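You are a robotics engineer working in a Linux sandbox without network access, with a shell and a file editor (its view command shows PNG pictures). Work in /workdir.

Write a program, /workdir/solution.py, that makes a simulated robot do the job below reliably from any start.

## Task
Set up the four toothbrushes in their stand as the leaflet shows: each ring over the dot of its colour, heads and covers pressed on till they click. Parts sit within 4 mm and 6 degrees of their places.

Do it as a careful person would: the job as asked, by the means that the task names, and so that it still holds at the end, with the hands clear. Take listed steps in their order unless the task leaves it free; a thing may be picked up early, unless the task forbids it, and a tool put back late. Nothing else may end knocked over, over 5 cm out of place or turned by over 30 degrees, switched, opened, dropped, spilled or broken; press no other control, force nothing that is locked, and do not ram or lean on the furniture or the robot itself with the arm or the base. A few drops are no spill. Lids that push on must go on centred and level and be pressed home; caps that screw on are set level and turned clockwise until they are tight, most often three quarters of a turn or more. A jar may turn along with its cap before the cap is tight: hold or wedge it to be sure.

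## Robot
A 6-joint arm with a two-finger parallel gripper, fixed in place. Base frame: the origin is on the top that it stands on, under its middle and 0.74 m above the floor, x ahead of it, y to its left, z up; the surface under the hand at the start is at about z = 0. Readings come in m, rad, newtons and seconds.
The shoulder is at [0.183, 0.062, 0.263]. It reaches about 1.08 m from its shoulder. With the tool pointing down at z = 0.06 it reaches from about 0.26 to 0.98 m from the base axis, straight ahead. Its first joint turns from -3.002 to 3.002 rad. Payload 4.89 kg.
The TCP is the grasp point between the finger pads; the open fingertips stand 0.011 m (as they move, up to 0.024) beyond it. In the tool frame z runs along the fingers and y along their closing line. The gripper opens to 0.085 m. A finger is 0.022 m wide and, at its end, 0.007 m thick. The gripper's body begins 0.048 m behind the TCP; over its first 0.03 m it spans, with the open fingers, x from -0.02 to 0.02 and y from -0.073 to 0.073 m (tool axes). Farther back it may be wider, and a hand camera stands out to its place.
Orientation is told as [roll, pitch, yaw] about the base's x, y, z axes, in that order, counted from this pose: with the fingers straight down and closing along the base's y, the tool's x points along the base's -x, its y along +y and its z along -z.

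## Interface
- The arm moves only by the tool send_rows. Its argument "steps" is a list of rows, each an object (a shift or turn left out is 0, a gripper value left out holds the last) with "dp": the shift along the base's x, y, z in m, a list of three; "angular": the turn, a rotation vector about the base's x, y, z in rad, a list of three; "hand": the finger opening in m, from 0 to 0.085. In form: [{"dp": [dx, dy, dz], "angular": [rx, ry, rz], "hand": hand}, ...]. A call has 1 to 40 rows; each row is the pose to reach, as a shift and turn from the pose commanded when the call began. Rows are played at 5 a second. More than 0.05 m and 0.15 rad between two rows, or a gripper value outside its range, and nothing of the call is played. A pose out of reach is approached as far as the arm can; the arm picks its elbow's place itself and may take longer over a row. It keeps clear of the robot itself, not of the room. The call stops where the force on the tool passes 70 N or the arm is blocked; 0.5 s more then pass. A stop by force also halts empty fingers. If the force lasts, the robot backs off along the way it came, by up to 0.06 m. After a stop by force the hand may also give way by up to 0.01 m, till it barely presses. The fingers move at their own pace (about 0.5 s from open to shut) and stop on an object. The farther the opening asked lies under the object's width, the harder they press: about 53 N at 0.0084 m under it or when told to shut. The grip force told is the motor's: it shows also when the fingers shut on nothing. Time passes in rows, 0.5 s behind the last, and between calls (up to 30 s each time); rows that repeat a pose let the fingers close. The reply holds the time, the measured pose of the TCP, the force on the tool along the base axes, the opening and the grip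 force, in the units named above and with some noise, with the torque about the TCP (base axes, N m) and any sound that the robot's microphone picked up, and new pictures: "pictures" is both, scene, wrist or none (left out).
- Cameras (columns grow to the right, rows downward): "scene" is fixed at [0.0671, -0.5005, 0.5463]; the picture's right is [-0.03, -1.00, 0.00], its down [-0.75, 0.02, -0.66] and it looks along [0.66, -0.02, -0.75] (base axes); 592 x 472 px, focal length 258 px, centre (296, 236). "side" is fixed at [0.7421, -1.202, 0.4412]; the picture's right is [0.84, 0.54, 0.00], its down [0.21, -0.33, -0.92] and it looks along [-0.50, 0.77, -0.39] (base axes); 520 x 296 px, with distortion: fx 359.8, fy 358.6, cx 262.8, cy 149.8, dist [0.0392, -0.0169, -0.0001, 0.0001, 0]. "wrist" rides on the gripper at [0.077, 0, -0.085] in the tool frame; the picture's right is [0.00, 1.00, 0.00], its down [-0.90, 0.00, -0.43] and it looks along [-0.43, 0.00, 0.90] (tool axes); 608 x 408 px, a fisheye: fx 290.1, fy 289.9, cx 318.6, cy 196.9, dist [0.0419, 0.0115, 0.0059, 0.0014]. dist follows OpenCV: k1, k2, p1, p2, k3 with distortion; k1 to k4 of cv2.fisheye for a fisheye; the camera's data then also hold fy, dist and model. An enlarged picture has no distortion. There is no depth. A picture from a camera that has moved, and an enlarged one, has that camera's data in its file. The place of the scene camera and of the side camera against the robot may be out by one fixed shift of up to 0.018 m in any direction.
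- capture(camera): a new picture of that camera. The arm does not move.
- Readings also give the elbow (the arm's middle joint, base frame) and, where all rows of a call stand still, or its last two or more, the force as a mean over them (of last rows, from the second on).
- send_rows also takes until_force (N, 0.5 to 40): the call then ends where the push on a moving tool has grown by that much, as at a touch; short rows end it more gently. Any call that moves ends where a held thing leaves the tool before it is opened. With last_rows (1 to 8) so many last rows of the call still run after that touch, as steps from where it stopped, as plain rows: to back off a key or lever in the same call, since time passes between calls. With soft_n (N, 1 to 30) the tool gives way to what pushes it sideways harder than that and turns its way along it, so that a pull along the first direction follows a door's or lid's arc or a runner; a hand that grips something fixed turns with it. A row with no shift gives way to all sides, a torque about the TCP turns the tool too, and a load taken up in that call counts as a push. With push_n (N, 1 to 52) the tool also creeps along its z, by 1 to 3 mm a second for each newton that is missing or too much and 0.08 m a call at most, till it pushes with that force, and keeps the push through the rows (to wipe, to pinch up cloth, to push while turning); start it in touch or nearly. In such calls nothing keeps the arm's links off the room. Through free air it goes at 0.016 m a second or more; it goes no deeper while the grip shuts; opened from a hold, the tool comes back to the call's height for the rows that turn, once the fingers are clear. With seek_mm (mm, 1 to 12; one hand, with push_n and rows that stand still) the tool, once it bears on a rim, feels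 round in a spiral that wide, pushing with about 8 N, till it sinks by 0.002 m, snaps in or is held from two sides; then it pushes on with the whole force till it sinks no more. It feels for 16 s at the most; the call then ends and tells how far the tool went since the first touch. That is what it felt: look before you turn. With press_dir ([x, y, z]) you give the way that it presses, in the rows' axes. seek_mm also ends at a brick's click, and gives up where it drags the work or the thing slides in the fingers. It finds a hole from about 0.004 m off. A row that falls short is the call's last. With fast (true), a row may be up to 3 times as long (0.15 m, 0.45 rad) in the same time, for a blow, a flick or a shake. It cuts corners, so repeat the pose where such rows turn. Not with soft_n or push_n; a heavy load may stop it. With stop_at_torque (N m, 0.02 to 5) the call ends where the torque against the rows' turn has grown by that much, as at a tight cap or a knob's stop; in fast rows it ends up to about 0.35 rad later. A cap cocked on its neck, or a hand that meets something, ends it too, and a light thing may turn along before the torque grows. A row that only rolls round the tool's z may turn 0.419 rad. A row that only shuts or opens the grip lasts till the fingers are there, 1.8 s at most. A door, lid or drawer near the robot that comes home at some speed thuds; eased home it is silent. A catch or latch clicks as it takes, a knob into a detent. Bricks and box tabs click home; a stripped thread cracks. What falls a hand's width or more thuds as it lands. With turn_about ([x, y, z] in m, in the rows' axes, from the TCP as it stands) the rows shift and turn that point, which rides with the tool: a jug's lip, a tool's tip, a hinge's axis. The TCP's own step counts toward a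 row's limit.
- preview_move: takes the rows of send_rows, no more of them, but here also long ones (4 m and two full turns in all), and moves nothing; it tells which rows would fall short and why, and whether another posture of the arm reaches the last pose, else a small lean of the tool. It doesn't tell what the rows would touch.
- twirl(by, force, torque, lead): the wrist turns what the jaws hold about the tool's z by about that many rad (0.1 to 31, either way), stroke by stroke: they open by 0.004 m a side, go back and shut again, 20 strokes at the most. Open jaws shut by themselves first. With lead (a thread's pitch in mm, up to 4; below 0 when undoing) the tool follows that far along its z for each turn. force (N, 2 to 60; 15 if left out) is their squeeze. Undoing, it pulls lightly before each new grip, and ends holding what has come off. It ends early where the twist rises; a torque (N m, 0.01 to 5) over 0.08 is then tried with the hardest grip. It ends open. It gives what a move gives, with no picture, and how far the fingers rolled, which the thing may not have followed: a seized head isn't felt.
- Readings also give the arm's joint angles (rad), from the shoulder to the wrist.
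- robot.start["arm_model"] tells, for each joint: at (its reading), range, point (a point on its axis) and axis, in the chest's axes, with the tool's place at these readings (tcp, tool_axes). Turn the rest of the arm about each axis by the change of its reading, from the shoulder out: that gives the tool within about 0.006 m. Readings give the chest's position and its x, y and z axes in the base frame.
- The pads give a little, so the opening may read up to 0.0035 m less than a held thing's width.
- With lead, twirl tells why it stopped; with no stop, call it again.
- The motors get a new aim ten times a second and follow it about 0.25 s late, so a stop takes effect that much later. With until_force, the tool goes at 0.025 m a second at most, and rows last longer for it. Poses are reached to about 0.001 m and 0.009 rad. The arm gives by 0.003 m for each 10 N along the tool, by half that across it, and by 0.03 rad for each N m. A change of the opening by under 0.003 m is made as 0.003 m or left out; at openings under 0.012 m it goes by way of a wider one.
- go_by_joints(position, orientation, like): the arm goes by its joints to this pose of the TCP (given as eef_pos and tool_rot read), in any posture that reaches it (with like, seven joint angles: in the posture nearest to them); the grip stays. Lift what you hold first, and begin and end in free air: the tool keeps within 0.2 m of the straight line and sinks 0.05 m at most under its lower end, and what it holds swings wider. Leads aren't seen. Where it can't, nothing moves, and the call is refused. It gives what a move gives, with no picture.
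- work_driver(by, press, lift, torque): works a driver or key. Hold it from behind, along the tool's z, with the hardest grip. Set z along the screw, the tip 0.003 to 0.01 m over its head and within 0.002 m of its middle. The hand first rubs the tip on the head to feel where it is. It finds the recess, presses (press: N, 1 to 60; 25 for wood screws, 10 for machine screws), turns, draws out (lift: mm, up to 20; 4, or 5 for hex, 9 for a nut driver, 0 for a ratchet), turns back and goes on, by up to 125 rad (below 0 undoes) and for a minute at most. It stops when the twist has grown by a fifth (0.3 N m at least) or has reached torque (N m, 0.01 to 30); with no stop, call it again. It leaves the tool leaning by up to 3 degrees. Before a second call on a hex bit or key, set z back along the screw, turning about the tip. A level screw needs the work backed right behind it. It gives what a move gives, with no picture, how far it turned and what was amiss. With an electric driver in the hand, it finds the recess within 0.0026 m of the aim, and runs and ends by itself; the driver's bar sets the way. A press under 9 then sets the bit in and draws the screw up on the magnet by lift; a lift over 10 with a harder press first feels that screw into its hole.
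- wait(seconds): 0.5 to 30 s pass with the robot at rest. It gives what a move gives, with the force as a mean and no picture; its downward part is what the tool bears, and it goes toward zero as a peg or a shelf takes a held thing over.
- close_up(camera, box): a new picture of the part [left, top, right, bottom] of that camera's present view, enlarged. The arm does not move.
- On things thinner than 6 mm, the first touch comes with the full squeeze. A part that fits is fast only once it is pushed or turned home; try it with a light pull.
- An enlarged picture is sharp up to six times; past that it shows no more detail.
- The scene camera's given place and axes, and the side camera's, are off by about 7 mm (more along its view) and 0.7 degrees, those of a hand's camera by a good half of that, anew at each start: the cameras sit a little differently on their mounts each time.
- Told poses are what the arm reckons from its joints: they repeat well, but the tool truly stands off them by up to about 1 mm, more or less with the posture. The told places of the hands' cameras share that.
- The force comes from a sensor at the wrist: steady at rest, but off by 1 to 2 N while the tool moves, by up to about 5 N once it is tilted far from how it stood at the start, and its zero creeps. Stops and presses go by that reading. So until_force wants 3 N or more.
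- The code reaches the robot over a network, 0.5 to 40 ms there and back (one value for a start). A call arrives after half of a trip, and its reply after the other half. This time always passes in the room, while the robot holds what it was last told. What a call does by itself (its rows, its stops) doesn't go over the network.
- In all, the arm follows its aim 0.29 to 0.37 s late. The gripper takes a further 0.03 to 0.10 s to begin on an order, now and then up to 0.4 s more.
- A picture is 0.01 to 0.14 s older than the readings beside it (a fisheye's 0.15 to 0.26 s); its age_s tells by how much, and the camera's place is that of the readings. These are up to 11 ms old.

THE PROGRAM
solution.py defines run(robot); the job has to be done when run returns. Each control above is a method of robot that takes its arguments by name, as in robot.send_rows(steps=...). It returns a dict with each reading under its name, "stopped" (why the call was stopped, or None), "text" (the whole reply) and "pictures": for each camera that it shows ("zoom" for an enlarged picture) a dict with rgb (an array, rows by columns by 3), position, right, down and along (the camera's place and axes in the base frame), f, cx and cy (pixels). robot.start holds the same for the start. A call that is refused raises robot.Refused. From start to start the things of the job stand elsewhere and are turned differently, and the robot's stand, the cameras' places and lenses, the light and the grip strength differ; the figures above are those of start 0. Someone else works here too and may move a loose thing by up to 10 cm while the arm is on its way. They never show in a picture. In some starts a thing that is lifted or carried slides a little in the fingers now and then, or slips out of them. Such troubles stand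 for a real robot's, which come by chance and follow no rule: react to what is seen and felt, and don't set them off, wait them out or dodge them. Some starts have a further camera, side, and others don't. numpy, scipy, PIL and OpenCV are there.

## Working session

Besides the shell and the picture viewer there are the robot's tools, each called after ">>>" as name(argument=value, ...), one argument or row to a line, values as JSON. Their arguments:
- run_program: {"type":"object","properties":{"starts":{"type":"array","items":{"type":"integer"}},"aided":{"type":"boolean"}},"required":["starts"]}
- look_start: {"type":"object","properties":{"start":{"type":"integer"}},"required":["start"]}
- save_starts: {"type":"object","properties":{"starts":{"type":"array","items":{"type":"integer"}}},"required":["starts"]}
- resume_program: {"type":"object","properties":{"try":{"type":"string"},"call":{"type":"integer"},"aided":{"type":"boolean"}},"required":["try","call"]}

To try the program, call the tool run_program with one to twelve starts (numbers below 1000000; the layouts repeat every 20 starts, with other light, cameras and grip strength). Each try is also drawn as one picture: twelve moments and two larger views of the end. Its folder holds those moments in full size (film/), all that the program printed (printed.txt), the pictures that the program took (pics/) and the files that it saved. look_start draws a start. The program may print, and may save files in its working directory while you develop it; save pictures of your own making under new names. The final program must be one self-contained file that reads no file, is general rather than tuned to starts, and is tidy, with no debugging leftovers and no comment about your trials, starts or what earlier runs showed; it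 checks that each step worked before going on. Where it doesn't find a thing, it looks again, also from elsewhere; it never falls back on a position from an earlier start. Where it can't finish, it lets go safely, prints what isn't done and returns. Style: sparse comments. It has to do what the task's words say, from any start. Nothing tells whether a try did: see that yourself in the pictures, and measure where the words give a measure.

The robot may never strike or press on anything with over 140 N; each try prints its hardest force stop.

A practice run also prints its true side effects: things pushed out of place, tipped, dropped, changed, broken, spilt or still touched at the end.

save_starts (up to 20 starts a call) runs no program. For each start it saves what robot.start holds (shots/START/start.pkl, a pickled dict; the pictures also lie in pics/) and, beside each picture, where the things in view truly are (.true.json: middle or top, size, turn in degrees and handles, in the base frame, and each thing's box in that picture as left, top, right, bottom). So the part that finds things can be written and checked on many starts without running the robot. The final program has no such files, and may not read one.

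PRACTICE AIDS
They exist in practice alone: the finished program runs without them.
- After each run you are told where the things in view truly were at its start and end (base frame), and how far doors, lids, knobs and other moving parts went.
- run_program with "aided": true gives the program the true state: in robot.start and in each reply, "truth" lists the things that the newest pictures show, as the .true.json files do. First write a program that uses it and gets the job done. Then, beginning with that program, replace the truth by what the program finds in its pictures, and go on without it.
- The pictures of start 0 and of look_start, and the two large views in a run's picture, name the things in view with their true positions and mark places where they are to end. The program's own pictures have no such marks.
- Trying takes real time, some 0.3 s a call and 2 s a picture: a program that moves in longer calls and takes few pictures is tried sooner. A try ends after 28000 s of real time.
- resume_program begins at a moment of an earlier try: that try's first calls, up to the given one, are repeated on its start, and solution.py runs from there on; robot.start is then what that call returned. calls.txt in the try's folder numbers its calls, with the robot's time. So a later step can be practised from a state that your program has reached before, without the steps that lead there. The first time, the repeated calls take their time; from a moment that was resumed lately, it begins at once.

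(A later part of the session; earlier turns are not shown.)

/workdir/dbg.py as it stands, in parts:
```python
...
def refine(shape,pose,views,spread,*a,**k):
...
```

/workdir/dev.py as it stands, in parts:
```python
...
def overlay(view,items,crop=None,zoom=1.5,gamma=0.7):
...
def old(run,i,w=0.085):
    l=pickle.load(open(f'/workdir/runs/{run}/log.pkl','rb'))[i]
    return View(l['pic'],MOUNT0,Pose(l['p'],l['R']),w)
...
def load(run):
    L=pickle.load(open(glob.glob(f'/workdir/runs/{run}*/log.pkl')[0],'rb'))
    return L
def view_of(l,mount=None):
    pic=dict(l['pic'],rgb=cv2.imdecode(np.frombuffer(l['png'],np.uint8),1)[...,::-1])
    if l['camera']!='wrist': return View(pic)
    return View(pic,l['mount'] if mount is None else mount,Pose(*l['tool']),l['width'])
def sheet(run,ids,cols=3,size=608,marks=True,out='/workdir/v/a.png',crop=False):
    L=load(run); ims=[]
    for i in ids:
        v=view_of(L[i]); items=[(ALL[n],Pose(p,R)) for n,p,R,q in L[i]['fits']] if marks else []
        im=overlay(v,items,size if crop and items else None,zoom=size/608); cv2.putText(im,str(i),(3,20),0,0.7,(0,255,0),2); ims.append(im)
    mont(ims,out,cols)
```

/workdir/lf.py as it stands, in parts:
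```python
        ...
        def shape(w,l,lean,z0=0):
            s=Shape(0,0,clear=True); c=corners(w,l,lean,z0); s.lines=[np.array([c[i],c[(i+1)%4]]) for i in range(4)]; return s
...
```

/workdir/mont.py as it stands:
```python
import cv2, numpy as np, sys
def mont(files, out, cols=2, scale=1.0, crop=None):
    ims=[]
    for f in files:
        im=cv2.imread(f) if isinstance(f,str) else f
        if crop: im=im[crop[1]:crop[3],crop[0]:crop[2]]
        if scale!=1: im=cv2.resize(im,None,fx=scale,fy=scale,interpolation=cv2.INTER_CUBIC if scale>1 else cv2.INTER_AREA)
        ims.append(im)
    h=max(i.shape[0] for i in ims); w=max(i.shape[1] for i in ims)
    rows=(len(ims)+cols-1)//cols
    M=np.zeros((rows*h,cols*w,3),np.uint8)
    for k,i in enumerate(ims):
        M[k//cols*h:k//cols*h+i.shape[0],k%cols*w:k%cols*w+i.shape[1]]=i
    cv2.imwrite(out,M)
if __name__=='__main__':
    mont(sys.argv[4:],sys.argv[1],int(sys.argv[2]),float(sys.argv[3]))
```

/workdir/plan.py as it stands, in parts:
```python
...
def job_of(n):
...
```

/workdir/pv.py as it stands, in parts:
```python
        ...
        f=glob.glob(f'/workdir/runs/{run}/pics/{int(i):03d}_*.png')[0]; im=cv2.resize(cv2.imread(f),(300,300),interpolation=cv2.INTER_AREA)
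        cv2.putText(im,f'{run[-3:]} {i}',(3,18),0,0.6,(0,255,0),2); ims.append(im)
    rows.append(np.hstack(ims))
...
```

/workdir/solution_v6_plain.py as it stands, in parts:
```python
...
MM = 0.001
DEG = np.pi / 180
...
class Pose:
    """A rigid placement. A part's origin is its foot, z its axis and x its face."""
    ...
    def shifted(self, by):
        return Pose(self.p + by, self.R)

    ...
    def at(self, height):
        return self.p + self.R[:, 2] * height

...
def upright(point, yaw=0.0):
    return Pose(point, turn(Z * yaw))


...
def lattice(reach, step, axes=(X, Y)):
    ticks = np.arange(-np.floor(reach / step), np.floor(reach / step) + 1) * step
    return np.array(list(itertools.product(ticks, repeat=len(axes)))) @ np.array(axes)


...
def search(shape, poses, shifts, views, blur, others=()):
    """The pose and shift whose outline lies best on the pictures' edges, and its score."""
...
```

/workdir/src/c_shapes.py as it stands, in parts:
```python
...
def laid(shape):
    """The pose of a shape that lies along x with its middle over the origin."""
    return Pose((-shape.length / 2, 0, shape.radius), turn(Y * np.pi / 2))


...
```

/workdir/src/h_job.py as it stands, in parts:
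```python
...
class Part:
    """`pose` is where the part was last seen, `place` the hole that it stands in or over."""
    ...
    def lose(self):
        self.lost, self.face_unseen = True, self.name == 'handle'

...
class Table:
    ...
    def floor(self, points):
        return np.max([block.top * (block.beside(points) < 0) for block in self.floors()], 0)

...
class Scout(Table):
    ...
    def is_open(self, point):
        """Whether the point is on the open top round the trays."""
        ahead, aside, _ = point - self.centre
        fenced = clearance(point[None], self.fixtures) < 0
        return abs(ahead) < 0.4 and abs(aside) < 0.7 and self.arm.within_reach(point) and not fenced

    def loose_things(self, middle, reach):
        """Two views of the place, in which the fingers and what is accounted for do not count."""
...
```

View /workdir/runs/053_start10/film.png

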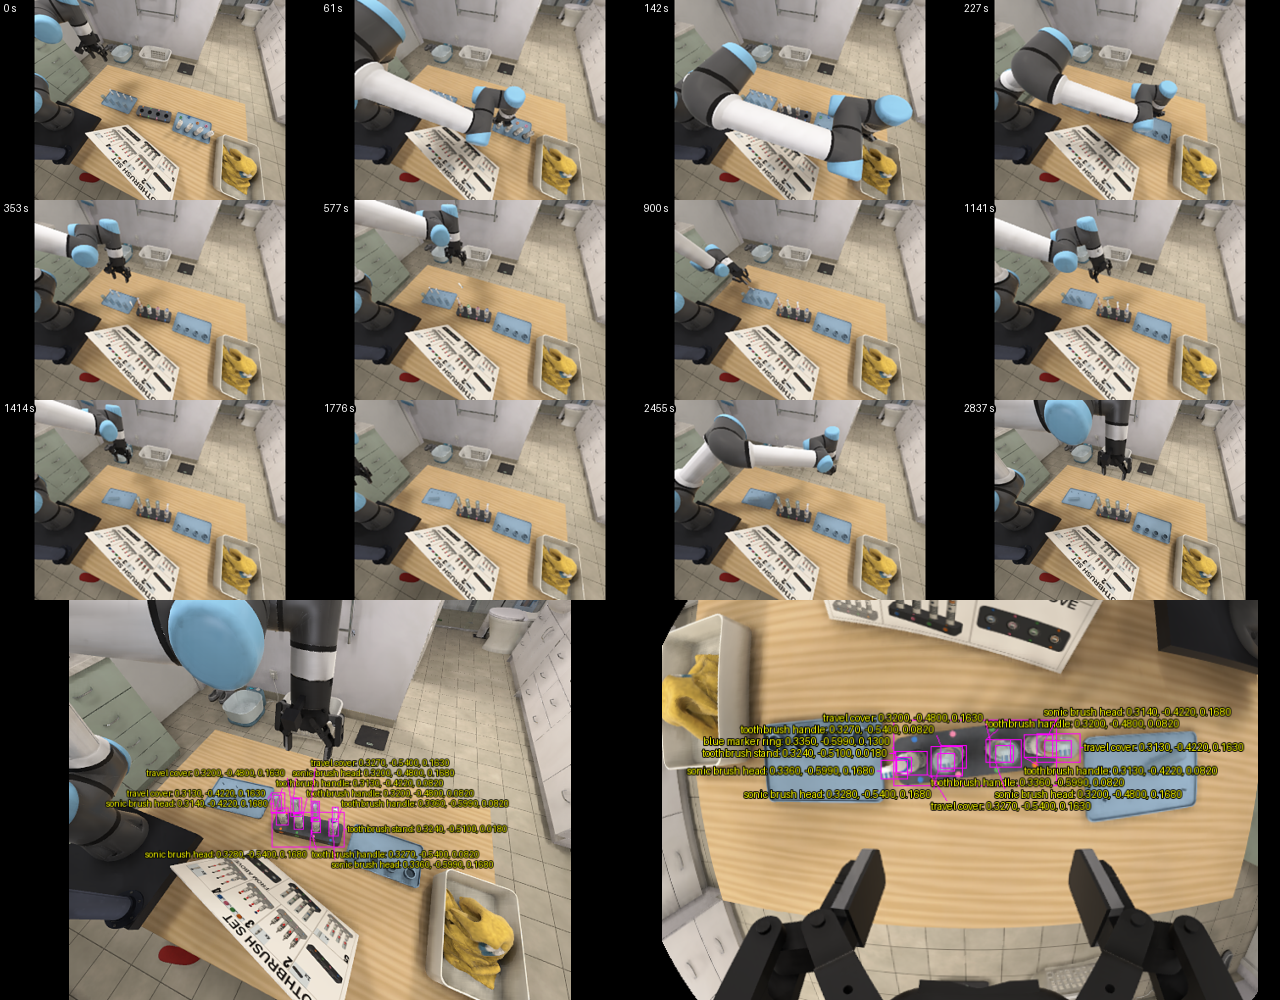

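```bash
cd /workdir; for s in 2 16; do echo "--- $s"; awk '$1>=400' runs/053_start$s/trace.txt | grep -A3 'NEW sonic\|> plan_drag' | grep 'NEW sonic\|= (' | cut -c1-150 | sed 's/<<run_path>.Pose object at 0x[0-9a-f]*>//' | head -24; done; awk '$1>=438 && $1<=446' runs/053_start2/trace.txt | grep ' rows' | cut -c1-130; cat > /tmp/lp.py <<'EOF'
import sys,pickle,cv2,numpy as np
rows=[]
for a in sys.argv[1:]:
    run,ids=a.split(':'); L=pickle.load(open(f'/workdir/runs/{run}/log.pkl','rb')); ims=[]
    for i in ids.split(','):
        im=cv2.imdecode(np.frombuffer(L[int(i)]['png'],np.uint8),1); im=cv2.resize(im,(400,400),interpolation=cv2.INTER_AREA); cv2.putText(im,f'{run[-3:]} {i}',(3,18),0,0.6,(0,255,0),2); ims.append(im)
    rows.append(np.hstack(ims))
w=max(r.shape[1] for r in rows)
cv2.imwrite('/workdir/v/a.png',np.vstack([np.pad(r,((0,0),(0,w-r.shape[1]),(0,0))) for r in rows]))
EOF
cp /tmp/lp.py lp.py; awk '$1>=631 && $1<=665' runs/053_start10/trace.txt | grep 'picture\|candidates\|examine\|fit cover' | cut -c1-110 | head -50
```

```text
--- 2
400       NEW sonic brush head [ 366. -230.   11.] -3.0 90
438       = (, array([0., 0., 0.]))
444      NEW sonic brush head [ 366. -225.   11.] 0.0 89
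457       = (, array([0., 0., 0.]))
463      NEW sonic brush head [ 366. -221.   11.] 0.0 89
478       = (, array([0., 0., 0.]))
497       = (, array([0., 0., 0.]))
504      NEW sonic brush head [ 364. -216.   11.] -2.0 90
517       = (, array([0., 0., 0.]))
536       = (, array([0., 0., 0.]))
556       = (, array([0., 0., 0.]))
576       = (, array([0., 0., 0.]))
583      NEW sonic brush head [ 365. -211.   21.] 36.0 71
584     NEW sonic brush head [ 349. -213.   10.] 179.0 94
597       = (, array([ 0.,  0., -0.]))
603      NEW sonic brush head [ 361. -198.   11.] 178.0 90
616       = (, array([ 0., -0., -0.]))
622      NEW sonic brush head [ 364. -202.   11.] 1.0 90
635       = (, array([0., 0., 0.]))
641      NEW sonic brush head [ 366. -197.   20.] 51.0 72
642     NEW sonic brush head [ 338. -197.   11.] -2.0 90
--- 16
404       NEW sonic brush head [ 512. -188.   33.] -151.0 2
470       NEW sonic brush head [ 364. -293.   11.] 177.0 88
514       = (, array([ 0., -0.,  0.]))
539       = (, array([ 0.,  0., -0.]))
562       = (, array([ 0.,  0., -0.]))
586       = (, array([ 0.,  0., -0.]))
611       = (, array([-0., -0.,  0.]))
634       = (, array([ 0.,  0., -0.]))
657       = (, array([ 0.,  0., -0.]))
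680       = (, array([ 0.,  0., -0.]))
703       = (, array([-0.,  0., -0.]))
710      NEW sonic brush head [ 363. -288.   11.] 178.0 88
728       = (, array([ 0., -0.,  0.]))
751       = (, array([-0.,  0., -0.]))
439      . 2 rows [ 382.6 -220.7  230.1] F [ 1.1  0.9 -0.2] w 85.0  
440      . 24 rows [ 367.7 -209.1  241.1] F [0.6 0.2 0.6] w 0.0  
441      . 4 rows [ 368.1 -210.1  100.9] F [1.  0.  0.7] w 0.0  
442      . 11 rows [ 367.5 -210.    48.3] F [1.4 0.  0.4] w 0.0  
443      . 9 rows [ 368.1 -210.1   40.8] F [1.2 0.7 6.1] w 0.0  
444      . 4 rows [ 367.9 -205.1   40.6] F [ 1.7 -1.5  3.4] w 0.0  
445     . 6 rows [ 367.5 -204.6  240.9] F [ 1.  -0.3  0. ] w 0.0  
446      . 15 rows [ 369.5 -577.2  254.3] F [1.6 1.1 0.3] w 85.0  
636      picture 147
638      picture 148
640      picture 149
643       picture 150
643      > examine cover
648         picture 151
648         fit cover [ 311.2 -111.5    4.4] yaw 6.5 tilt 0.0 share 0.07 | err [  -1.8  310.5 -115.6] yaw -5.5
648         fit cover [ 311.1 -107.9    7.5] yaw 5.6 tilt 14.2 share 0.10 | err [   5.   322.1 -113.8] yaw -6.
651         picture 152
651         fit cover [ 313.  -114.6    4.4] yaw 6.5 tilt 0.0 share 0.11 | err [  -0.   307.4 -115.6] yaw -5.5
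651         fit cover [ 307.7 -109.9    7.1] yaw 6.3 tilt 12.2 share 0.11 | err [  -5.2  321.2 -113.9] yaw -5.
654       picture 153
657      picture 154
661      picture 155
661      > candidates cover ['', ''] [ 309.7 -108.3    0. ] False
661       fit cover [286.3 -89.9   4.4] yaw 0.0 tilt 0.0 share 0.14 | err [ -26.7  332.1 -115.6] yaw -12.0 (ti
661       fit cover [391.8 -49.3   0. ] yaw -0.0 tilt 0.0 share 0.11 | err [  78.8  372.7 -120. ] yaw -12.0 (t
661       fit cover [288.1 -80.7   4.4] yaw -0.0 tilt 0.0 share 0.10 | err [ -24.9  341.3 -115.6] yaw -12.0 (t
661       fit cover [285.1 -89.5   4.4] yaw -0.0 tilt 0.0 share 0.09 | err [ -27.9  332.5 -115.6] yaw -12.0 (t
661       fit cover [379.7 -67.8  -0. ] yaw -0.0 tilt 0.0 share 0.10 | err [  66.7  354.2 -120. ] yaw -12.0 (t
661       fit cover [ 293.7 -199.6    4.4] yaw -0.0 tilt 0.0 share 0.07 | err [ -19.3  222.4 -115.6] yaw -12.0
661       fit cover [ 291.7 -182.1    4.4] yaw -0.0 tilt 0.0 share 0.08 | err [ -21.3  239.9 -115.6] yaw -12.0
661       fit cover [276.1 -58.9  -0. ] yaw -0.0 tilt 0.0 share 0.08 | err [ -36.9  363.1 -120. ] yaw -12.0 (t
661      > candidates cover ['', ''] [ 309.7 -108.3    0. ] True
661       fit cover [ 194.8 -182.9   13.1] yaw -176.0 tilt 91.3 share 0.14 | err [ -75.3  241.5 -150.9] yaw 17
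661       fit cover [ 194.7 -188.    13.2] yaw -175.3 tilt 92.1 share 0.13 | err [ -75.4  237.3 -151.4] yaw 17
661       fit cover [352.3 -78.8  17.6] yaw 9.7 tilt 91.1 share 0.16 | err [  -3.1  336.2 -146.1] yaw -2.3 (ti
661       fit cover [343.8  20.9  13.8] yaw 90.2 tilt 90.8 share 0.14 | err [  31.1  399.9 -149.9] yaw 78.2 (t
661       fit cover [352.  -75.3  17.8] yaw 9.0 tilt 90.0 share 0.12 | err [  -3.3  339.4 -145.2] yaw -3.0 (ti
661       fit cover [ 364.3 -188.2   16.9] yaw 5.5 tilt 90.4 share 0.13 | err [   8.5  229.3 -146.4] yaw -6.5 
661       fit cover [ 363.  -180.6   17.5] yaw 0.4 tilt 90.5 share 0.14 | err [   7.   240.9 -145.8] yaw -11.6
661       fit cover [ 406.  -145.3   16.8] yaw -84.9 tilt 90.9 share 0.16 | err [  89.   319.5 -146.8] yaw -96
664      picture 156
```

```bash
cd /workdir; python3 lp.py 053_start10:149,151,152 053_start10:154,155,156; cat src/g_find.py | sed -n 1,171p; sed -n 60,221p src/d_view.py
```

```text
# ---------------------------------------------------------------- finding things

def top_view(view, middle, reach, step):
    """The picture laid onto the level plane through `middle`: places, colours and which are in sight."""
    ticks = np.arange(-reach, reach, step)
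    places = middle + ticks[None, :, None] * X + ticks[:, None, None] * Y
    pixels = view.project(places)
    ahead = (places - view.pose.p) @ view.pose.R[:, 2] > 0
    return places, sample(view.rgb, pixels).astype(np.float32), view.inside(pixels) & ahead


def peaks_of(score, spacing, count):
    score, found = score.copy(), []
    for _ in range(count):
        at = np.unravel_index(score.argmax(), score.shape)
        found.append(at)
        cv2.circle(score, (int(at[1]), int(at[0])), int(spacing), -1e9, -1)
    return found


def find_slabs(view, shape, count):
    """Rough places of the dark stand or of the blue trays on the wooden top, with their merit."""
    step, along = 5 * MM, view.pose.R[:, 2]
    middle = (view.pose.p + unit(along * (1, 1, 0) + 1e-9) * 0.3) * (1, 1, 0) + Z * shape.length * 0.7
    places, rgb, seen = top_view(view, middle, 0.8, step)
    blueness = (rgb[..., 2] - rgb[..., 0]) / (rgb[..., 2] + rgb[..., 0] + 20)
    light = rgb.sum(-1) / 3
    wood = seen & (blueness < -0.12) & (light > 50)
    if wood.sum() < 500:
        return []
    if shape is STAND:
        half, own = STAND_HALF, (light < 0.72 * np.median(light[wood])) & (np.abs(blueness) < 0.15) & (light > 12)
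    else:
        half, own = TRAY_HALF, (blueness > 0.04) & (light > 0.4 * np.median(light[wood]))
    own, wood = (own & seen).astype(np.float32), wood.astype(np.float32)
    ticks = np.arange(-36, 37) * step
    patch = ticks[None, :, None] * X + ticks[:, None, None] * Y
    yaws, scores = np.arange(-90, 90, 4) * DEG, []
    for yaw in yaws:
        way = Block(upright((0, 0, 0), yaw), half, 14 * MM, 0).beside(patch)
        inner, rim = ((mask / mask.sum()).astype(np.float32) for mask in (way < 0, (way > 0) & (way < 0.03)))
        scores.append(cv2.filter2D(own, -1, inner) * cv2.filter2D(1 + wood - own, -1, rim) / 2)
    best, which = np.max(scores, 0), np.argmax(scores, 0)
    return [(best[at], upright(places[at] * (1, 1, 0), yaws[which[at]])) for at in peaks_of(best, 0.12 / step, count)]


def fit_level(shape, guess, view, reach, swing, others=(), step=2 * MM):
    """Fits the stand or a tray near the guess. Returns the pose and the share that fits."""
    poses = [guess.spun(a) for a in lattice(swing, step / 0.08, [(1,)])[:, 0]]
    pose, _ = search(shape, poses, lattice(reach, step), [view], 0.6 * step, others)
    return refine(shape, pose, [view], (0.02, 0.02, 1e-4, 1e-4, 1e-4, 0.1), others=others)


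def fit_dots(guess, view, reach, swing):
    """Fits the stand's dots freely, as a camera that sits wrongly would show them."""
    ray = unit(guess.p - view.pose.p)
    poses = [guess.spun(a).shifted(ray * depth) for a in lattice(swing, 1.5 * DEG, [(1,)])[:, 0]
             for depth in np.arange(-24, 25, 8) * MM]
    pose, _ = search(STAND, poses, lattice(reach, 2 * MM), [view], 1.2 * MM)
    return refine(STAND, pose, [view], (0.02, 0.02, 0.02, 0.05, 0.05, 0.1))


def likely_spins(shape, pose, views, swing):
    """A head's pose spun within the swing to where its bristles fit best and, as tufts look alike, to either side."""
    if shape is not SHAPES['head']:
        return [pose]
    poses = [pose.spun(a) for a in lattice(swing, 4 * DEG, [(1,)])[:, 0]]
    best, _ = search(shape, poses, lattice(MM, 0.5 * MM, pose.R.T[:2]), views, 0.3 * MM)
    return [best.spun(a * DEG) for a in (0, 5, -5)]


def fit_lying(shape, guess, views, others):
    """Fits a lying part to two views, either end first. Returns the pose and the share that fits."""
    rough, half, fits = STEM if shape is SHAPES['head'] else shape, shape.length / 2, []
    for start in (guess, guess.swung(guess.at(half), Z * np.pi)):
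        along = start.R[:, 2]
        shifts = combine(lattice(0.3 * shape.length + 0.004, 1.5 * MM, [along]),
                         lattice(0.012, MM, [np.cross(Z, along)]))
        pose, _ = search(rough, [start.swung(start.at(half), Z * a) for a in np.arange(-10, 11, 1.25) * DEG],
                         shifts, views[:1], 0.7 * MM, others)
        ray = unit(views[0].pose.p - pose.at(half))
        pitch = unit(np.cross(ray, pose.R[:, 2]))
        shifts = combine(np.arange(-8, 30)[:, None] * MM * ray, lattice(6 * MM, MM, [pose.R[:, 2]]))
        pose, _ = search(rough, [pose.swung(pose.at(half), pitch * a) for a in np.arange(-30, 31, 1.5) * DEG],
                         shifts, views, 0.6 * MM, others)
        spread = (0.01, 0.01, 0.01, 0.1, 0.1, 1e-4)
        pose, _ = refine(rough, pose, views, spread, frame=pose.R, others=others)
        shifts = combine(lattice(1.2 * MM, 0.4 * MM, pose.R.T[:2]), lattice(4 * MM, 0.4 * MM, pose.R.T[2:]))
        fits.append(search(shape, likely_spins(shape, pose, views, np.pi), shifts, views, 0.3 * MM, others))
    pose, _ = best_fit(fits)
    return refine(shape, pose, views, spread, frame=pose.R, others=others)


def see_button(pose, view):
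    """The handle's pose spun to where its dark button shows, or None.
    The button stands proud, so only its upper rim keeps its place in a view from above."""
    eye, aside = pose.inverse()(view.pose.p), np.arange(-70, 71) * DEG
    spins = np.arctan2(eye[1], eye[0]) + aside
    spin, height, r, a = np.meshgrid(spins, np.arange(91.5, 103, 0.5), (3.5, 4, 5, 5.5),
                                     np.linspace(10, 170, 13) * DEG, indexing='ij')
    bearing = spin + r * np.cos(a) / 13.3
    points = pose(np.stack([13.3 * np.cos(bearing), 13.3 * np.sin(bearing), height + r * np.sin(a)], -1) * MM)
    light = view.colours(points).sum(-1) + 10
    inner, outer = light[:, :, :2].sum(2), light[:, :, 2:].sum(2)
    contrast = (outer - inner) / (outer + inner) * view.inside(view.project(points)).all(2)
    best = np.unravel_index(contrast.mean(-1).argmax(), contrast.shape[:2])
    clear = np.quantile(contrast[best], 0.25) > 0.14 and abs(aside[best[0]]) < 66 * DEG
    return pose.spun(spins[best[0]]) if clear else None


def tint(rgb):
    rgb = np.log(np.asarray(rgb, float) + 8)
    return rgb[..., ::2] - rgb[..., 1:2]


def read_dots(stand, view):
    """The stand's pose, facing the side that has blue on the left, and each hole's colour with its tint."""
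    patch = lattice(2 * MM, MM)
    tints = tint(np.median(view.colours(stand(DOTS)[:, :, None] + patch).reshape(4, -1, 3), axis=1))
    grey = tint(np.median(view.colours(stand(DOTS * (0.7, 0.65, 1)).reshape(-1, 1, 3) + patch), axis=(0, 1)))
    likeness = {name: unit(tints - grey) @ unit(tint(rgb)) for name, rgb in COLOURS.items()}
    order = max(itertools.permutations(COLOURS), key=lambda names: sum(likeness[n][i] for i, n in enumerate(names)))
    if min(likeness[n][i] for i, n in enumerate(order)) < 0.7:
        return stand, None
    dots = list(zip(order, tints))
    return (stand, dict(dots)) if order.index('blue') < 2 else (stand.spun(np.pi), dict(dots[::-1]))


def read_tray(tray, view):
    """Whether the tray holds the handles or the heads, and its pose turned to face as they do."""
    fits = []
    for (name, row), side in itertools.product((('handle', BACK_ROW), ('head', FRONT_ROW)), (tray, tray.spun(np.pi))):
        scores = [search(SHAPES[name], [side @ upright(slot)], lattice(2 * MM, MM), [view], MM)[1] for slot in row]
        fits.append(((name, side), sum(scores)))
    return best_fit(fits)[0]


def calibrate(sightings, stand):
    """The wrist camera's mount and the stand's pose from (view, pixels of the dots) seen from all round."""
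    def placed(x):
        return stand.shifted(x[6:9]).spun(x[9])

    def misses(x):
        dots = placed(x)(DOTS.reshape(-1, 3))
        return np.hstack([(view.remount(x[:6]).project(dots) - pixels).ravel() / view.scale(stand.p) / MM
                          for view, pixels in sightings] + [x[:3] / 0.03, x[3:6] / 0.03])

    fit = least_squares(misses, np.zeros(10), loss='soft_l1', f_scale=0.3, x_scale=MM)
    return fit.x[:6], placed(fit.x)


def ring_colour(pose, view, dots, others):
    points = outline(SHAPES['ring'], pose, view, others)[0]
    middle = pose.at(SHAPES['ring'].length / 2)
    radial = points - middle - ((points - middle) @ pose.R[:, 2:]) * pose.R[:, 2]
    seen = unit(np.median(tint(view.colours(points - radial + unit(radial) * 7.6 * MM)), axis=0))
    return max(dots, key=lambda name: seen @ unit(dots[name]))


def ring_blobs(view, middle, reach, colour):
    """Places that show a ring of that tint, the likeliest first."""
    places, rgb, seen = top_view(view, middle * (1, 1, 0) + Z * 0.01, reach, MM)
    along, across = np.moveaxis(tint(rgb) @ np.array([unit(colour), unit(colour)[::-1] * (1, -1)]).T, -1, 0)
    alike = np.clip(along / np.linalg.norm(colour), 0, 1.1) ** 2 * np.exp(-(across / 0.25) ** 2) * seen
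    alike *= sample(view.heed, view.project(places))
    r = np.hypot(*np.mgrid[-20:21, -20:21])
    inner, outer = ((mask / mask.sum()).astype(np.float32) for mask in ((r > 4) & (r < 9), (r > 13) & (r < 20)))
    score = cv2.filter2D(alike.astype(np.float32), -1, inner - 1.2 * outer)
    return [places[at] for at in peaks_of(score, 15, 4) if score[at] > 0.15]
        ray = self.tool.inverse()(points) - eye
        ray[np.abs(ray) < 1e-9] = 1e-9
        hidden = np.zeros(points.shape[:-1], bool)
        boxes = [((-0.012, w + 0.0002, tip - 0.039), (0.012, w + 0.012, tip + 0.001)),
                 ((-0.02, w + 0.002, -0.08), (0.02, w + 0.05, tip - 0.038)),
                 ((-0.01, w + 0.002, tip - 0.04), (0.01, w + 0.022, tip - 0.012)),
                 ((-0.03, 0, -0.1), (0.03, 0.07, -0.06))]
        for (low, high), side in itertools.product(boxes, (1, -1)):
            t = (np.array([low, high])[:, None] * (1, side, 1) - eye) / ray.reshape(-1, 3)
            enter, leave = t.min(0).max(-1), t.max(0).min(-1)
            hidden |= ((enter < leave) & (enter < 1) & (leave > 0)).reshape(hidden.shape)
        return hidden


def sample(image, pixels):
    flat = pixels.reshape(-1, 2).astype(np.float32)
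    rows = np.resize(flat, (len(flat) // 1024 + 1, 1024, 2))
    out = cv2.remap(image, rows, None, cv2.INTER_LINEAR)
    return out.reshape(-1, *image.shape[2:])[:len(flat)].reshape(*pixels.shape[:-1], *image.shape[2:])


def hidden_by(shape, pose, points, eye):
    """Which of the points the shape hides from the eye."""
    if shape.clear:
        return np.zeros(len(points), bool)
    start = pose.inverse()(points)
    ray = unit(pose.inverse()(eye) - start)
    foot, axis, length, r0, r1, bore = (np.array(column) for column in zip(*shape.pieces))
    offset = start[:, None] - foot
    s, ds = (offset * axis).sum(-1), ray @ axis.T + 1e-12
    offset, across = offset - s[..., None] * axis, ray[:, None] - ds[..., None] * axis
    a, b = (across ** 2).sum(-1) + 1e-12, (offset * across).sum(-1)

    def chord(radius):
        root = np.sqrt(np.maximum(b * b - a * ((offset ** 2).sum(-1) - radius ** 2), 0))
        return (-b - root) / a, (-b + root) / a

    ends = np.array([0.05 * MM - s, length - 0.05 * MM - s]) / ds
    enter, leave = chord(np.minimum(r0, r1) - 0.05 * MM)
    enter, leave = np.maximum(np.maximum(enter, ends.min(0)), 0), np.minimum(leave, ends.max(0))
    free = chord(bore + 0.05 * MM)
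    through = (bore > 0) & (free[0] <= enter) & (leave <= free[1])
    return ((enter < leave) & ~through).any(-1)


def outline(shape, pose, view, others=()):
    """The edges that the view should show: points, their pixels, normals there and weights."""
    eye = pose.inverse()(view.pose.p)
    points, tangents, weights = [], [], []
    for centre, axis, r, weight in shape.circles:
        a = np.linspace(0, 2 * np.pi, int(np.clip(r * 5000, 8, 40)), endpoint=False)[:, None]
        u = unit(np.cross(axis, eye - centre))
        v = np.cross(axis, u)
        points.append(centre + r * (np.cos(a) * u + np.sin(a) * v))
        tangents.append(np.cos(a) * v - np.sin(a) * u)
        weights.append(np.full(len(a), weight))
    for a, b in shape.lines:
        points.append(np.linspace(a, b, 30))
        tangents.append(np.tile(unit(b - a), (30, 1)))
        weights.append(np.ones(30))
    for foot, axis, length, r0, r1, _ in shape.pieces:
        along = (eye - foot) @ axis
        towards = eye - foot - along * axis
        cosine = (r0 + (r1 - r0) * along / length) / np.linalg.norm(towards)
        if abs(cosine) > 0.9 or length < 2 * MM:
            continue
        count = int(np.clip(length / (2 * MM), 3, 22))
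        t = (np.arange(count)[:, None] + 0.5) / count
        for side in (1, -1):
            out = cosine * unit(towards) + side * np.sqrt(1 - cosine ** 2) * np.cross(axis, unit(towards))
            line = length * axis + (r1 - r0) * out
            points.append(foot + r0 * out + t * line)
            tangents.append(np.tile(unit(line), (count, 1)))
            weights.append(np.full(count, 1.5 if r0 > 1.5 * MM else 0.5))
    points, tangents, weights = pose(np.vstack(points)), np.vstack(tangents) @ pose.R.T, np.hstack(weights)
    pixels = view.project(points)
    keep = view.inside(pixels, 6) & ~view.behind_fingers(points)
    for other, place in [(shape, pose), *others]:
        keep &= ~hidden_by(other, place, points, view.pose.p)
    along = unit(view.project(points[keep] + tangents[keep] * 0.1 * MM) - pixels[keep])
    return points[keep], pixels[keep], along[:, ::-1] * (1, -1), weights[keep]


def edge_strength(view, pixels, normals, blur):
    """0 to 1: how clear an edge with that normal lies at each pixel."""
    blur = round(blur, 1)
    if blur not in view.slopes:
        smooth = cv2.GaussianBlur(view.tone, (0, 0), blur)
        gx, gy = (cv2.Sobel(smooth, cv2.CV_32F, *d, scale=blur / 8) for d in ((1, 0), (0, 1)))
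        tensor = np.dstack([(gx * gx).sum(2), (gx * gy).sum(2), (gy * gy).sum(2)])
        view.slopes[blur] = tensor * view.heed[..., None], max(6 * np.median(tensor[..., 0] + tensor[..., 2]), 0.003)
    tensor, floor = view.slopes[blur]
    xx, xy, yy = np.moveaxis(sample(tensor, pixels), -1, 0)
    nx, ny = normals[..., 0], normals[..., 1]
    energy = np.maximum(xx * nx * nx + 2 * xy * nx * ny + yy * ny * ny, 0)
    return energy / (xx + yy + floor) * energy / (xx + yy + 1e-9), energy


def best_fit(fits):
    return max(fits, key=lambda fit: fit[1])


def search(shape, poses, shifts, views, blur, others=()):
    """The pose and shift whose outline lies best on the pictures' edges, and its score."""
    best = (poses[0], 0.0)
    for pose in poses:
        scores = np.zeros(len(shifts))
        for view in views:
            points, _, normals, weights = outline(shape, pose, view, others)
            if len(points) >= 12:
                sigma = max(1.0, blur * view.scale(pose.at(shape.length / 2)))
                clarity, _ = edge_strength(view, view.project(points + shifts[:, None]), normals, sigma)
                scores += clarity @ weights / weights.sum() / len(views)
        if scores.max() > best[1]:
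            best = (pose.shifted(shifts[scores.argmax()]), scores.max())
    return best


def nearest_edges(view, pixels, normals, reach):
    """For each pixel, the way along its normal to the likeliest edge, and that edge's clarity."""
    steps = np.linspace(-2, 2, 33) * reach
    clarity, energy = edge_strength(view, pixels[:, None] + steps[:, None] * normals[:, None],
                                    normals[:, None], float(np.clip(round(reach / 3), 1, 3)))
    left, mid, right = energy[:, :-2], energy[:, 1:-1], energy[:, 2:]
    peaks = (mid > left) & (mid >= right)
    merit = peaks * clarity[:, 1:-1] * mid ** 0.25 * np.exp(-0.5 * (steps[1:-1] / reach) ** 2)
    i, k = np.arange(len(pixels)), merit.argmax(1)
    bend = np.minimum(left[i, k] - 2 * mid[i, k] + right[i, k], -1e-9)
    way = steps[k + 1] + np.clip(0.5 * (left[i, k] - right[i, k]) / bend, -1, 1) * (steps[1] - steps[0])
    return way, clarity[i, k + 1] * peaks[i, k]


def refine(shape, pose, views, spread, prior=None, frame=np.eye(3), others=()):
    """Fits the outline to the edges. `spread` is how far the pose may lie from the prior:
    three shifts and three turns along the frame's axes. Returns the pose and the share that fits."""
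    prior, share = prior or pose, 0.0
    for reach in np.array([1.0, 0.7, 0.5, 0.35, 0.25, 0.2, 0.2]) * MM:
        rows, ways, trust, counts = [], [], [], []
        for view in views:
            points, pixels, normals, weights = outline(shape, pose, view, others)
            if len(points) < 12:
                continue
            scale = view.scale(pose.at(shape.length / 2))
            way, clarity = nearest_edges(view, pixels, normals, max(reach * scale, 1.0))
            slope = np.stack([((view.project(points + 0.1 * MM * e) - pixels) * normals).sum(1)
                              for e in np.eye(3)], 1) / (0.1 * MM * scale)
            rows.append(np.hstack([slope @ frame, np.cross(points - pose.p, slope) @ frame]))
            ways.append(way / scale)
            trust.append(clarity * weights / weights.sum())
            counts.append(np.full(len(way), max(reach, 1.0 / scale)))
        if not rows:
            return pose, 0.0
        rows, ways, trust, width = np.vstack(rows), np.hstack(ways), np.hstack(trust), np.hstack(counts)
        off = np.r_[(pose.p - prior.p) @ frame, turn_of(pose.R @ prior.R.T) @ frame]
        pull, step = 1 / np.array(spread) ** 2, np.zeros(6)
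        for _ in range(4):
            fitting = trust / (1 + (2 * (ways - rows @ step) / width) ** 2) ** 2
            w = fitting * 30 / (width / 2) ** 2
            step = np.linalg.solve(rows.T * w @ rows + np.diag(pull), rows.T @ (w * ways) - pull * off)
        pose = Pose(pose.p + frame @ step[:3], turn(frame @ step[3:]) @ pose.R)
        share = (trust * (np.abs(ways - rows @ step) < width)).sum() / len(views)
    return pose, share
```

View /workdir/v/a.png

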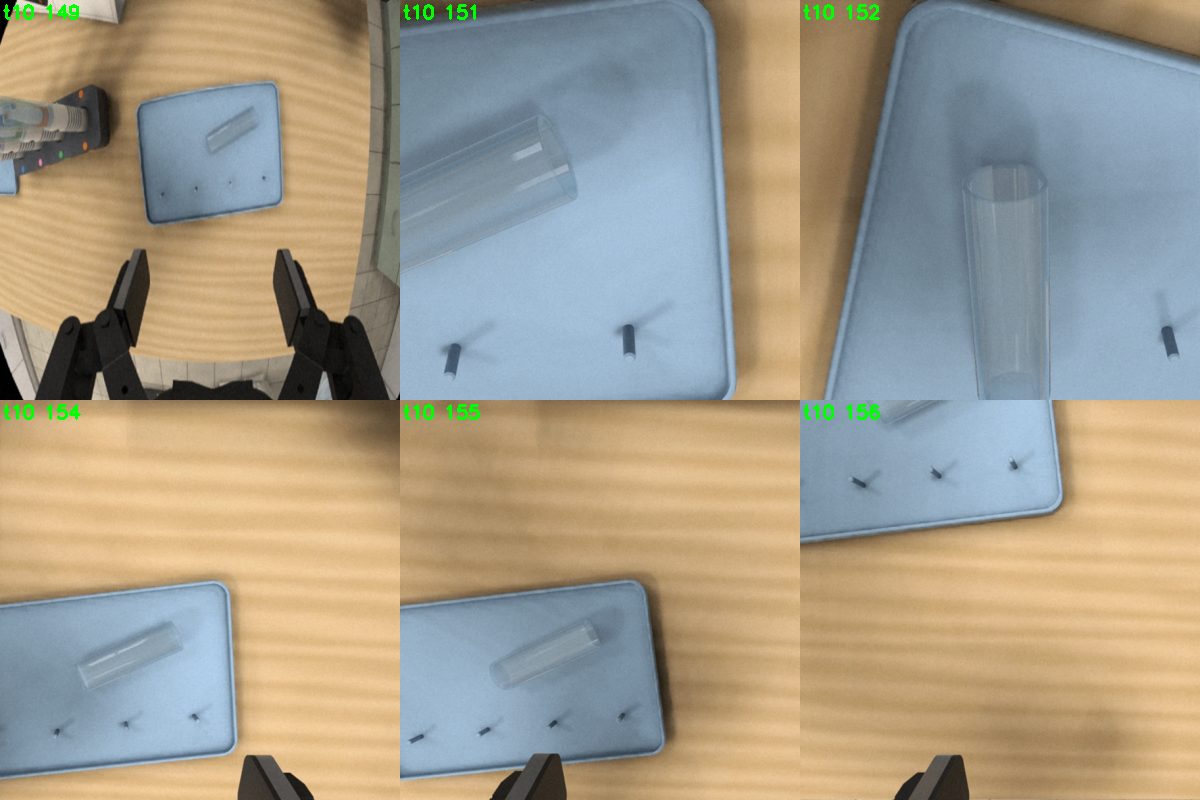

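```bash
cd /workdir; cat dev.py; echo ------; cat ct2.py | head -40; echo -----; cat plan.py | head -50
```

```text
import glob,pickle
from mont import mont
exec(''.join(open(f).read() for f in sorted(glob.glob('/workdir/src/[a-h]_*.py'))))
np.set_printoptions(precision=2,suppress=True,linewidth=200)
def overlay(view,items,crop=None,zoom=1.5,gamma=0.7):
    im=(255*(view.rgb[...,::-1]/255.)**gamma).astype(np.uint8); o=np.zeros(2)
    if crop:
        uv=np.vstack([outline(s,p,view)[1] for s,p in items]); c=(uv.min(0)+uv.max(0))/2; h=(uv.max(0)-uv.min(0)).max()/2+12
        o=c-h; zoom=crop/(2*h)
        im=cv2.warpAffine(im,np.array([[zoom,0,-o[0]*zoom],[0,zoom,-o[1]*zoom]]),(crop,crop),flags=cv2.INTER_CUBIC)
    else: im=cv2.warpAffine(im,np.array([[zoom,0,0],[0,zoom,0.]]),(int(view.size[0]*zoom),int(view.size[1]*zoom)),flags=cv2.INTER_CUBIC)
    for s,p in items:
        for uv in outline(s,p,view,[i for i in items if i[1] is not p])[1]:
            cv2.circle(im,tuple(np.round((uv-o)*zoom*16).astype(int).tolist()),16,(0,0,255),-1,cv2.LINE_AA,4)
    return im
def show(p): return '%s yaw %.1f tilt %.2f'%(p.p*1000,p.yaw/DEG,p.tilt/DEG)
MOUNT0=np.r_[np.radians([0.02,0.73,0.43]),np.array([-1.9,2.3,-3.27])/1000]
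def old(run,i,w=0.085):
    l=pickle.load(open(f'/workdir/runs/{run}/log.pkl','rb'))[i]
    return View(l['pic'],MOUNT0,Pose(l['p'],l['R']),w)
ALL={**SHAPES,'stand':STAND,'tray':TRAY,'stem':STEM,'leaflet':LEAFLET}
def load(run):
    L=pickle.load(open(glob.glob(f'/workdir/runs/{run}*/log.pkl')[0],'rb'))
    return L
def view_of(l,mount=None):
    pic=dict(l['pic'],rgb=cv2.imdecode(np.frombuffer(l['png'],np.uint8),1)[...,::-1])
    if l['camera']!='wrist': return View(pic)
    return View(pic,l['mount'] if mount is None else mount,Pose(*l['tool']),l['width'])
def sheet(run,ids,cols=3,size=608,marks=True,out='/workdir/v/a.png',crop=False):
    L=load(run); ims=[]
    for i in ids:
        v=view_of(L[i]); items=[(ALL[n],Pose(p,R)) for n,p,R,q in L[i]['fits']] if marks else []
        im=overlay(v,items,size if crop and items else None,zoom=size/608); cv2.putText(im,str(i),(3,20),0,0.7,(0,255,0),2); ims.append(im)
    mont(ims,out,cols)
------
from ct import *
ims=[]
want=[('031_start11',210),('031_start11',237),('031_start7',75)]
for c in cases('031'):
    d,ids,name,mid=c
    if (d[5:],ids[0]) not in want: continue
    L=pickle.load(open(d+'/log.pkl','rb')); j=job_of(int(d.split('start')[1])%20)
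    T={(t['name'],*t['centre']):t for i in ids for t in L[i]['truth']}.values(); j.parts=[]
    for t in T:
        n=[k for k in KINDS if k in t['name']]
        if n and t['tilt']<20: j.parts.append(Part(n[0],upright(np.array(t['centre'])-Z*SHAPES[n[0]].length/2)))
    V=[view_of(L[i]) for i in ids]; it=iter(V); j.overview=lambda *a,**k:next(it)
    views=j.loose_things(mid,0.14); part=Part(name,Pose()); part.lose()
    out=j.candidates(part,views,mid,True)
    for v in views:
        im=overlay(v,[(STEM,p) for p in out[:4]],zoom=1); im=(im*(0.75+0.25*v.heed[...,None])).astype(np.uint8); ims.append(im)
mont(ims[0::2]+ims[1::2],'v/a.png',3)
-----
from dev import *
import json,sys,time
class Fake:
    def __init__(s,n): s.start=pickle.load(open(f'/workdir/shots/{n}/start.pkl','rb'))
    def preview_move(s,steps): return {'text':'ok'}
def job_of(n):
    j=Job(Fake(n)); T={}
    for cam in ('scene','wrist','side'):
        try:
            for t in json.load(open(f'/workdir/shots/{n}/pics/000_{cam}.true.json'))['things']: T[(t['name'],*t['centre'])]=t
        except FileNotFoundError: pass
    T=list(T.values()); get=lambda k:[t for t in T if k in t['name']]
    st=get('stand')[0]; j.stand=upright(np.array(st['centre'])*(1,1,0),(st['yaw']-90)*DEG)
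    j.dots={c:tint(np.array(v)) for c,v in COLOURS.items()}
    trays=[]
    for k,x in (('handle',0.038),('head',-0.038)):
        f=upright(np.mean([t['centre'] for t in get(k)],0)*(1,1,0),(get(k)[0]['yaw']-90)*DEG); trays.append(f.shifted(f.R[:,0]*x))
    j.furnish(*trays)
    for r in j.parts[-4:]:
        p=np.array(get(r.colour)[0]['centre']); r.pose,r.lost=upright([*p[:2],j.floor(p)],j.trays[0].yaw),False
    return j
if __name__=='__main__':
  for n in map(int,sys.argv[1:]) if sys.argv[1:] else range(20):
    j=job_of(n); out=[]
    for name in KINDS:
        for place,colour in enumerate(j.dots):
            free=[p for p in j.parts if p.name==name and p.place is None and p.colour in (None,colour)]
            part=min(free,key=lambda p:np.linalg.norm(p.pose.p-j.stand.p)); goal=j.home(part,place)
            try:
                g=j.plan_grip(part,goal); a=tool_angles(g.R)/DEG
                s='%s%d:%d/%d/%d r%.0f'%(name[0].upper() if name=='handle' else name[0],place,round(a[0]),round(a[1]),round(g.inverse()(Z*(part.kind.low+part.kind.high)/2)[0]*1000),min(99,j.room([part.pose@g],part,part.pose)[0]*1000))
                j.held,j.in_hand=part,g.inverse()
                if not part.kind.faced: goal=goal.spun(j.best_turn(part,goal))
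                s+=',%.0f'%min(99,j.room([goal@g],part,goal)[0]*1000)
            except Trouble as e: s='%s%d:FAIL(%s)'%(name,place,str(e)[:12])
            out.append(s); j.held=None; part.pose,part.place=j.home(part,place),place
    print(n,' '.join(out))
```

```bash
cd /workdir; cat > cv1.py <<'EOF'
from plan import *
L=load('053_start10'); j=job_of(10)
f=[f for f in L[149]['fits'] if f[0]=='tray'][0]; j.trays[1]=Pose(f[1],f[2]); j.parts=[]
V=[view_of(L[i]) for i in (154,155)]; it=iter(V); j.overview=lambda *a,**k:next(it); mid=np.array([0.3097,-0.1083,0])
views=j.loose_things(mid,0.14); part=Part('cover',Pose()); part.lose()
shape=part.shape
poses=[upright((0,0,0),yaw)@laid(shape) for yaw in np.arange(72)*5*DEG]
res=[]
for spot in mid+lattice(0.1,0.05):
    sh=lattice(0.025,2*MM); sh[:,2]=j.floor(spot+sh); res.append(search(shape,[p.shifted(spot) for p in poses],sh,views,1.2*MM))
for p,s in sorted(res,key=lambda r:-r[1])[:14]:
    q,sh=refine(shape,p,views,(0.01,0.01,0.003,0.1,0.1,0.1))
    print(p.at(0.043)*1000,round(p.heading/DEG),'%.3f'%s,'share %.2f'%sh,j.is_open(p.at(0.043)))
best=[p for p,s in sorted(res,key=lambda r:-r[1])[:10]]
mont([(overlay(v,[(shape,p) for p in best],zoom=1)*(0.6+0.4*v.heed[...,None])).astype(np.uint8) for v in views],'v/a.png',2)
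EOF
time python3 cv1.py
```

```text
[ 237.7 -184.3   13. ] 5 0.384 share 0.13 True
[ 237.7 -182.3   13. ] 5 0.383 share 0.13 True
[343.7 -22.3  13. ] -90 0.368 share 0.13 True
[309.7 -96.3  17.4] -175 0.360 share 0.12 True
[ 321.7 -192.3   17.4] -175 0.356 share 0.13 True
[309.7 -82.3  17.4] -175 0.350 share 0.13 True
[ 319.7 -180.3   17.4] 180 0.349 share 0.15 True
[399.7 -98.3  17.4] 100 0.327 share 0.14 True
[387.7 -18.3  13. ] -95 0.327 share 0.14 True
[ 227.7 -104.3   13. ] 5 0.322 share 0.14 False
[317.7 -24.3  13. ] -85 0.313 share 0.15 True
[ 335.7 -160.3   17.4] -65 0.309 share 0.30 True
[227.7 -82.3  13. ] -5 0.279 share 0.10 False
[373.7 -74.3  17.4] -5 0.277 share 0.11 True
real	0m49.362s
user	0m42.596s
sys	0m3.727s
```

View /workdir/v/a.png

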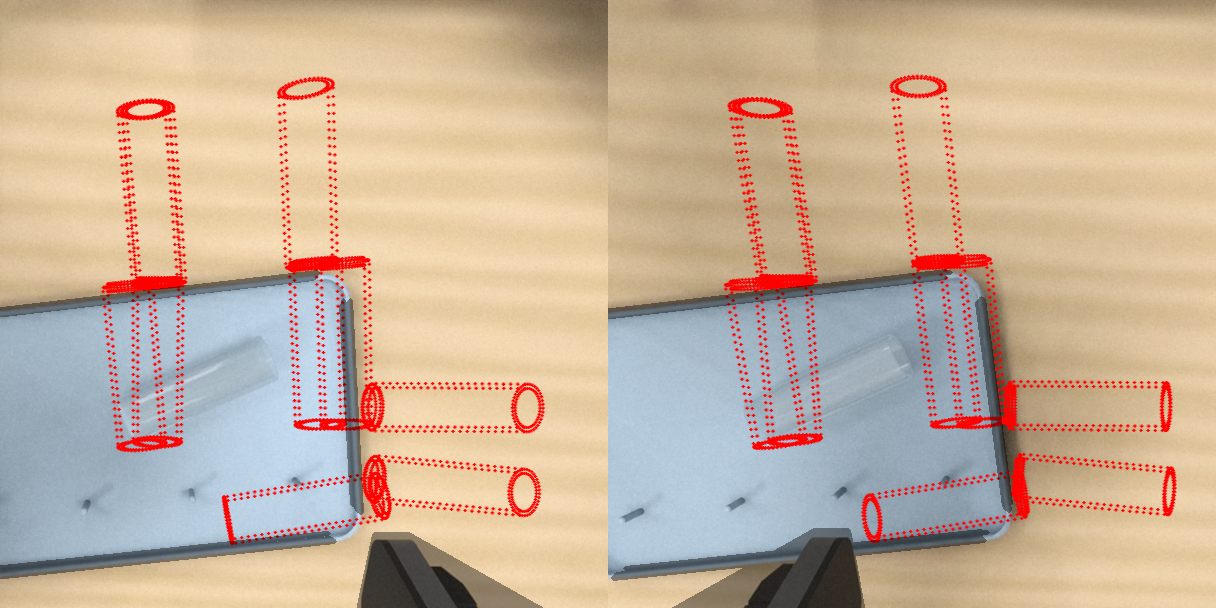

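```bash
cd /workdir; cat ct.py; grep -c 'candidates cover.*True' runs/0[345]*/trace.txt | grep -v ':0'
```

```text
# offline test of candidates() on the search pictures of drop runs
from plan import *
import re
from multiprocessing import Pool
def cases(run):
    for d in sorted(glob.glob('runs/%s_start*'%run)):
        pics=[]; seen=set()
        for l in open(d+'/trace.txt'):
            m=re.search(r'picture (\d+)',l)
            if m: pics.append(int(m[1]))
            m=re.search(r"> candidates (\w+) \['', ''\] \[(.*)\] False",l)
            if m and 'ring' not in m[1]:
                yield d,pics[-2:],m[1],np.array(m[2].split(),float)/1000
def test(c):
    d,ids,name,mid=c; L=pickle.load(open(d+'/log.pkl','rb')); j=job_of(int(d.split('start')[1])%20)
    T={(t['name'],*t['centre']):t for i in ids for t in L[i]['truth']}.values()
    lost=[t for t in T if name in t['name'] and t['tilt']>20 and np.abs(np.array(t['centre'])-mid)[:2].max()<0.125 and t['centre'][2]>-0.05]
    if not lost: return None
    j.parts=[]
    for t in T:
        n=[k for k in KINDS if k in t['name']]
        if n and t['tilt']<20: j.parts.append(Part(n[0],upright(np.array(t['centre'])-Z*SHAPES[n[0]].length/2)))
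    V=[view_of(L[i]) for i in ids]; it=iter(V); j.overview=lambda *a,**k:next(it)
    views=j.loose_things(mid,0.14); part=Part(name,Pose()); part.lose()
    out=j.candidates(part,views,mid,True); c=np.array(lost[0]['centre'])
    rank=[i for i,p in enumerate(out) if np.linalg.norm(p.at(part.shape.length/2)-c)<0.018]
    return '%s %s %s off %s tilt %d rank %s of %d'%(d[5:],ids[0],name,(c-mid)*1000,lost[0]['tilt'],rank[:1],len(out))
if __name__=='__main__':
    with Pool(2) as p:
        for r in p.imap(test,[c for run in sys.argv[1:] for c in cases(run)]):
            if r: print(r,flush=True)
runs/032_start15/trace.txt:44
runs/032_start3/trace.txt:7
runs/033_start4/trace.txt:24
runs/053_start10/trace.txt:27
runs/053_start13/trace.txt:1
```

```bash
cd /workdir; (time python3 ct.py 031 032 033 053 > /tmp/ct_old.txt) 2>&1 | grep real; cat /tmp/ct_old.txt
```

```text
real	8m36.202s
031_start11 74 head off [-38.2  -9.2  10. ] tilt 94 rank [0] of 8
031_start11 199 head off [-41.4 -11.2  11. ] tilt 90 rank [0] of 6
031_start11 210 head off [-54.3 -43.3  10. ] tilt 94 rank [0] of 7
031_start11 229 head off [-70.4  23.4  10. ] tilt 94 rank [0] of 8
031_start11 237 head off [-79.4   2.4   6. ] tilt 94 rank [0] of 7
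031_start11 265 head off [-31.9 -80.7  10. ] tilt 94 rank [0] of 8
031_start11 281 head off [ -40.9 -100.7    6. ] tilt 94 rank [1] of 8
031_start11 315 head off [-40.9  99.3   6. ] tilt 94 rank [0] of 7
031_start11 375 head off [-31.9 -80.7  10. ] tilt 94 rank [0] of 8
031_start11 386 head off [-28.8 -18.   11. ] tilt 90 rank [0] of 8
031_start11 399 head off [-22.5 -24.2  11. ] tilt 88 rank [0] of 8
031_start18 73 head off [23.1 30.4 13. ] tilt 85 rank [0] of 6
031_start18 83 head off [21.6 31.3 13. ] tilt 85 rank [0] of 7
031_start18 99 head off [ 27.3 -29.9  13. ] tilt 85 rank [0] of 8
031_start18 118 head off [-45.2 -64.1  10. ] tilt 94 rank [0] of 5
031_start4 67 head off [-1.1 40.7 11. ] tilt 90 rank [0] of 7
031_start4 78 head off [ 6.3 44.7 11. ] tilt 91 rank [0] of 8
031_start4 129 head off [  5. -80.  11.] tilt 91 rank [0] of 8
031_start4 155 head off [28.2 22.1 14. ] tilt 83 rank [0] of 7
031_start7 75 head off [-36.5  -9.4  11. ] tilt 90 rank [0] of 7
031_start7 90 head off [-37.9 -70.1  11. ] tilt 90 rank [1] of 7
031_start7 138 head off [ 8.2 73.1  7. ] tilt 90 rank [0] of 7
032_start1 23 handle off [-13.7 -60.2  69. ] tilt 31 rank [] of 1
032_start1 189 handle off [  0.2 -36.9  69. ] tilt 31 rank [] of 1
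032_start13 96 head off [-69.3  93.3  11. ] tilt 88 rank [0] of 7
032_start15 112 head off [-32.2   2.8  11. ] tilt 91 rank [0] of 6
032_start3 155 cover off [ 21.5 117.1  26. ] tilt 71 rank [] of 1
032_start3 167 cover off [ 53.5 -50.9  13. ] tilt 90 rank [0] of 5
032_start3 219 cover off [-23.1 -12.1  13. ] tilt 90 rank [0] of 5
033_start4 104 cover off [-22.7 -59.5  20. ] tilt 95 rank [0] of 7
033_start4 179 cover off [-22.7 -59.5  20. ] tilt 95 rank [3] of 6
033_start4 204 cover off [90.3  3.6 20. ] tilt 95 rank [] of 4
053_start0 72 head off [ -9.1 -27.5   7. ] tilt 91 rank [0] of 7
053_start10 57 head off [-15.7  13.8  14. ] tilt 85 rank [0] of 8
053_start10 99 head off [19.7 20.6 13. ] tilt 84 rank [0] of 5
053_start10 127 cover off [-63.8  69.6  13. ] tilt 90 rank [0] of 5
053_start13 92 cover off [-79.5 -22.4  13. ] tilt 90 rank [0] of 3
053_start16 117 head off [ 2.4 75.6 11. ] tilt 88 rank [0] of 5
053_start2 86 head off [47.1 91.3  7. ] tilt 90 rank [3] of 7
053_start2 109 head off [-1.4 62.4 11. ] tilt 90 rank [0] of 8
```

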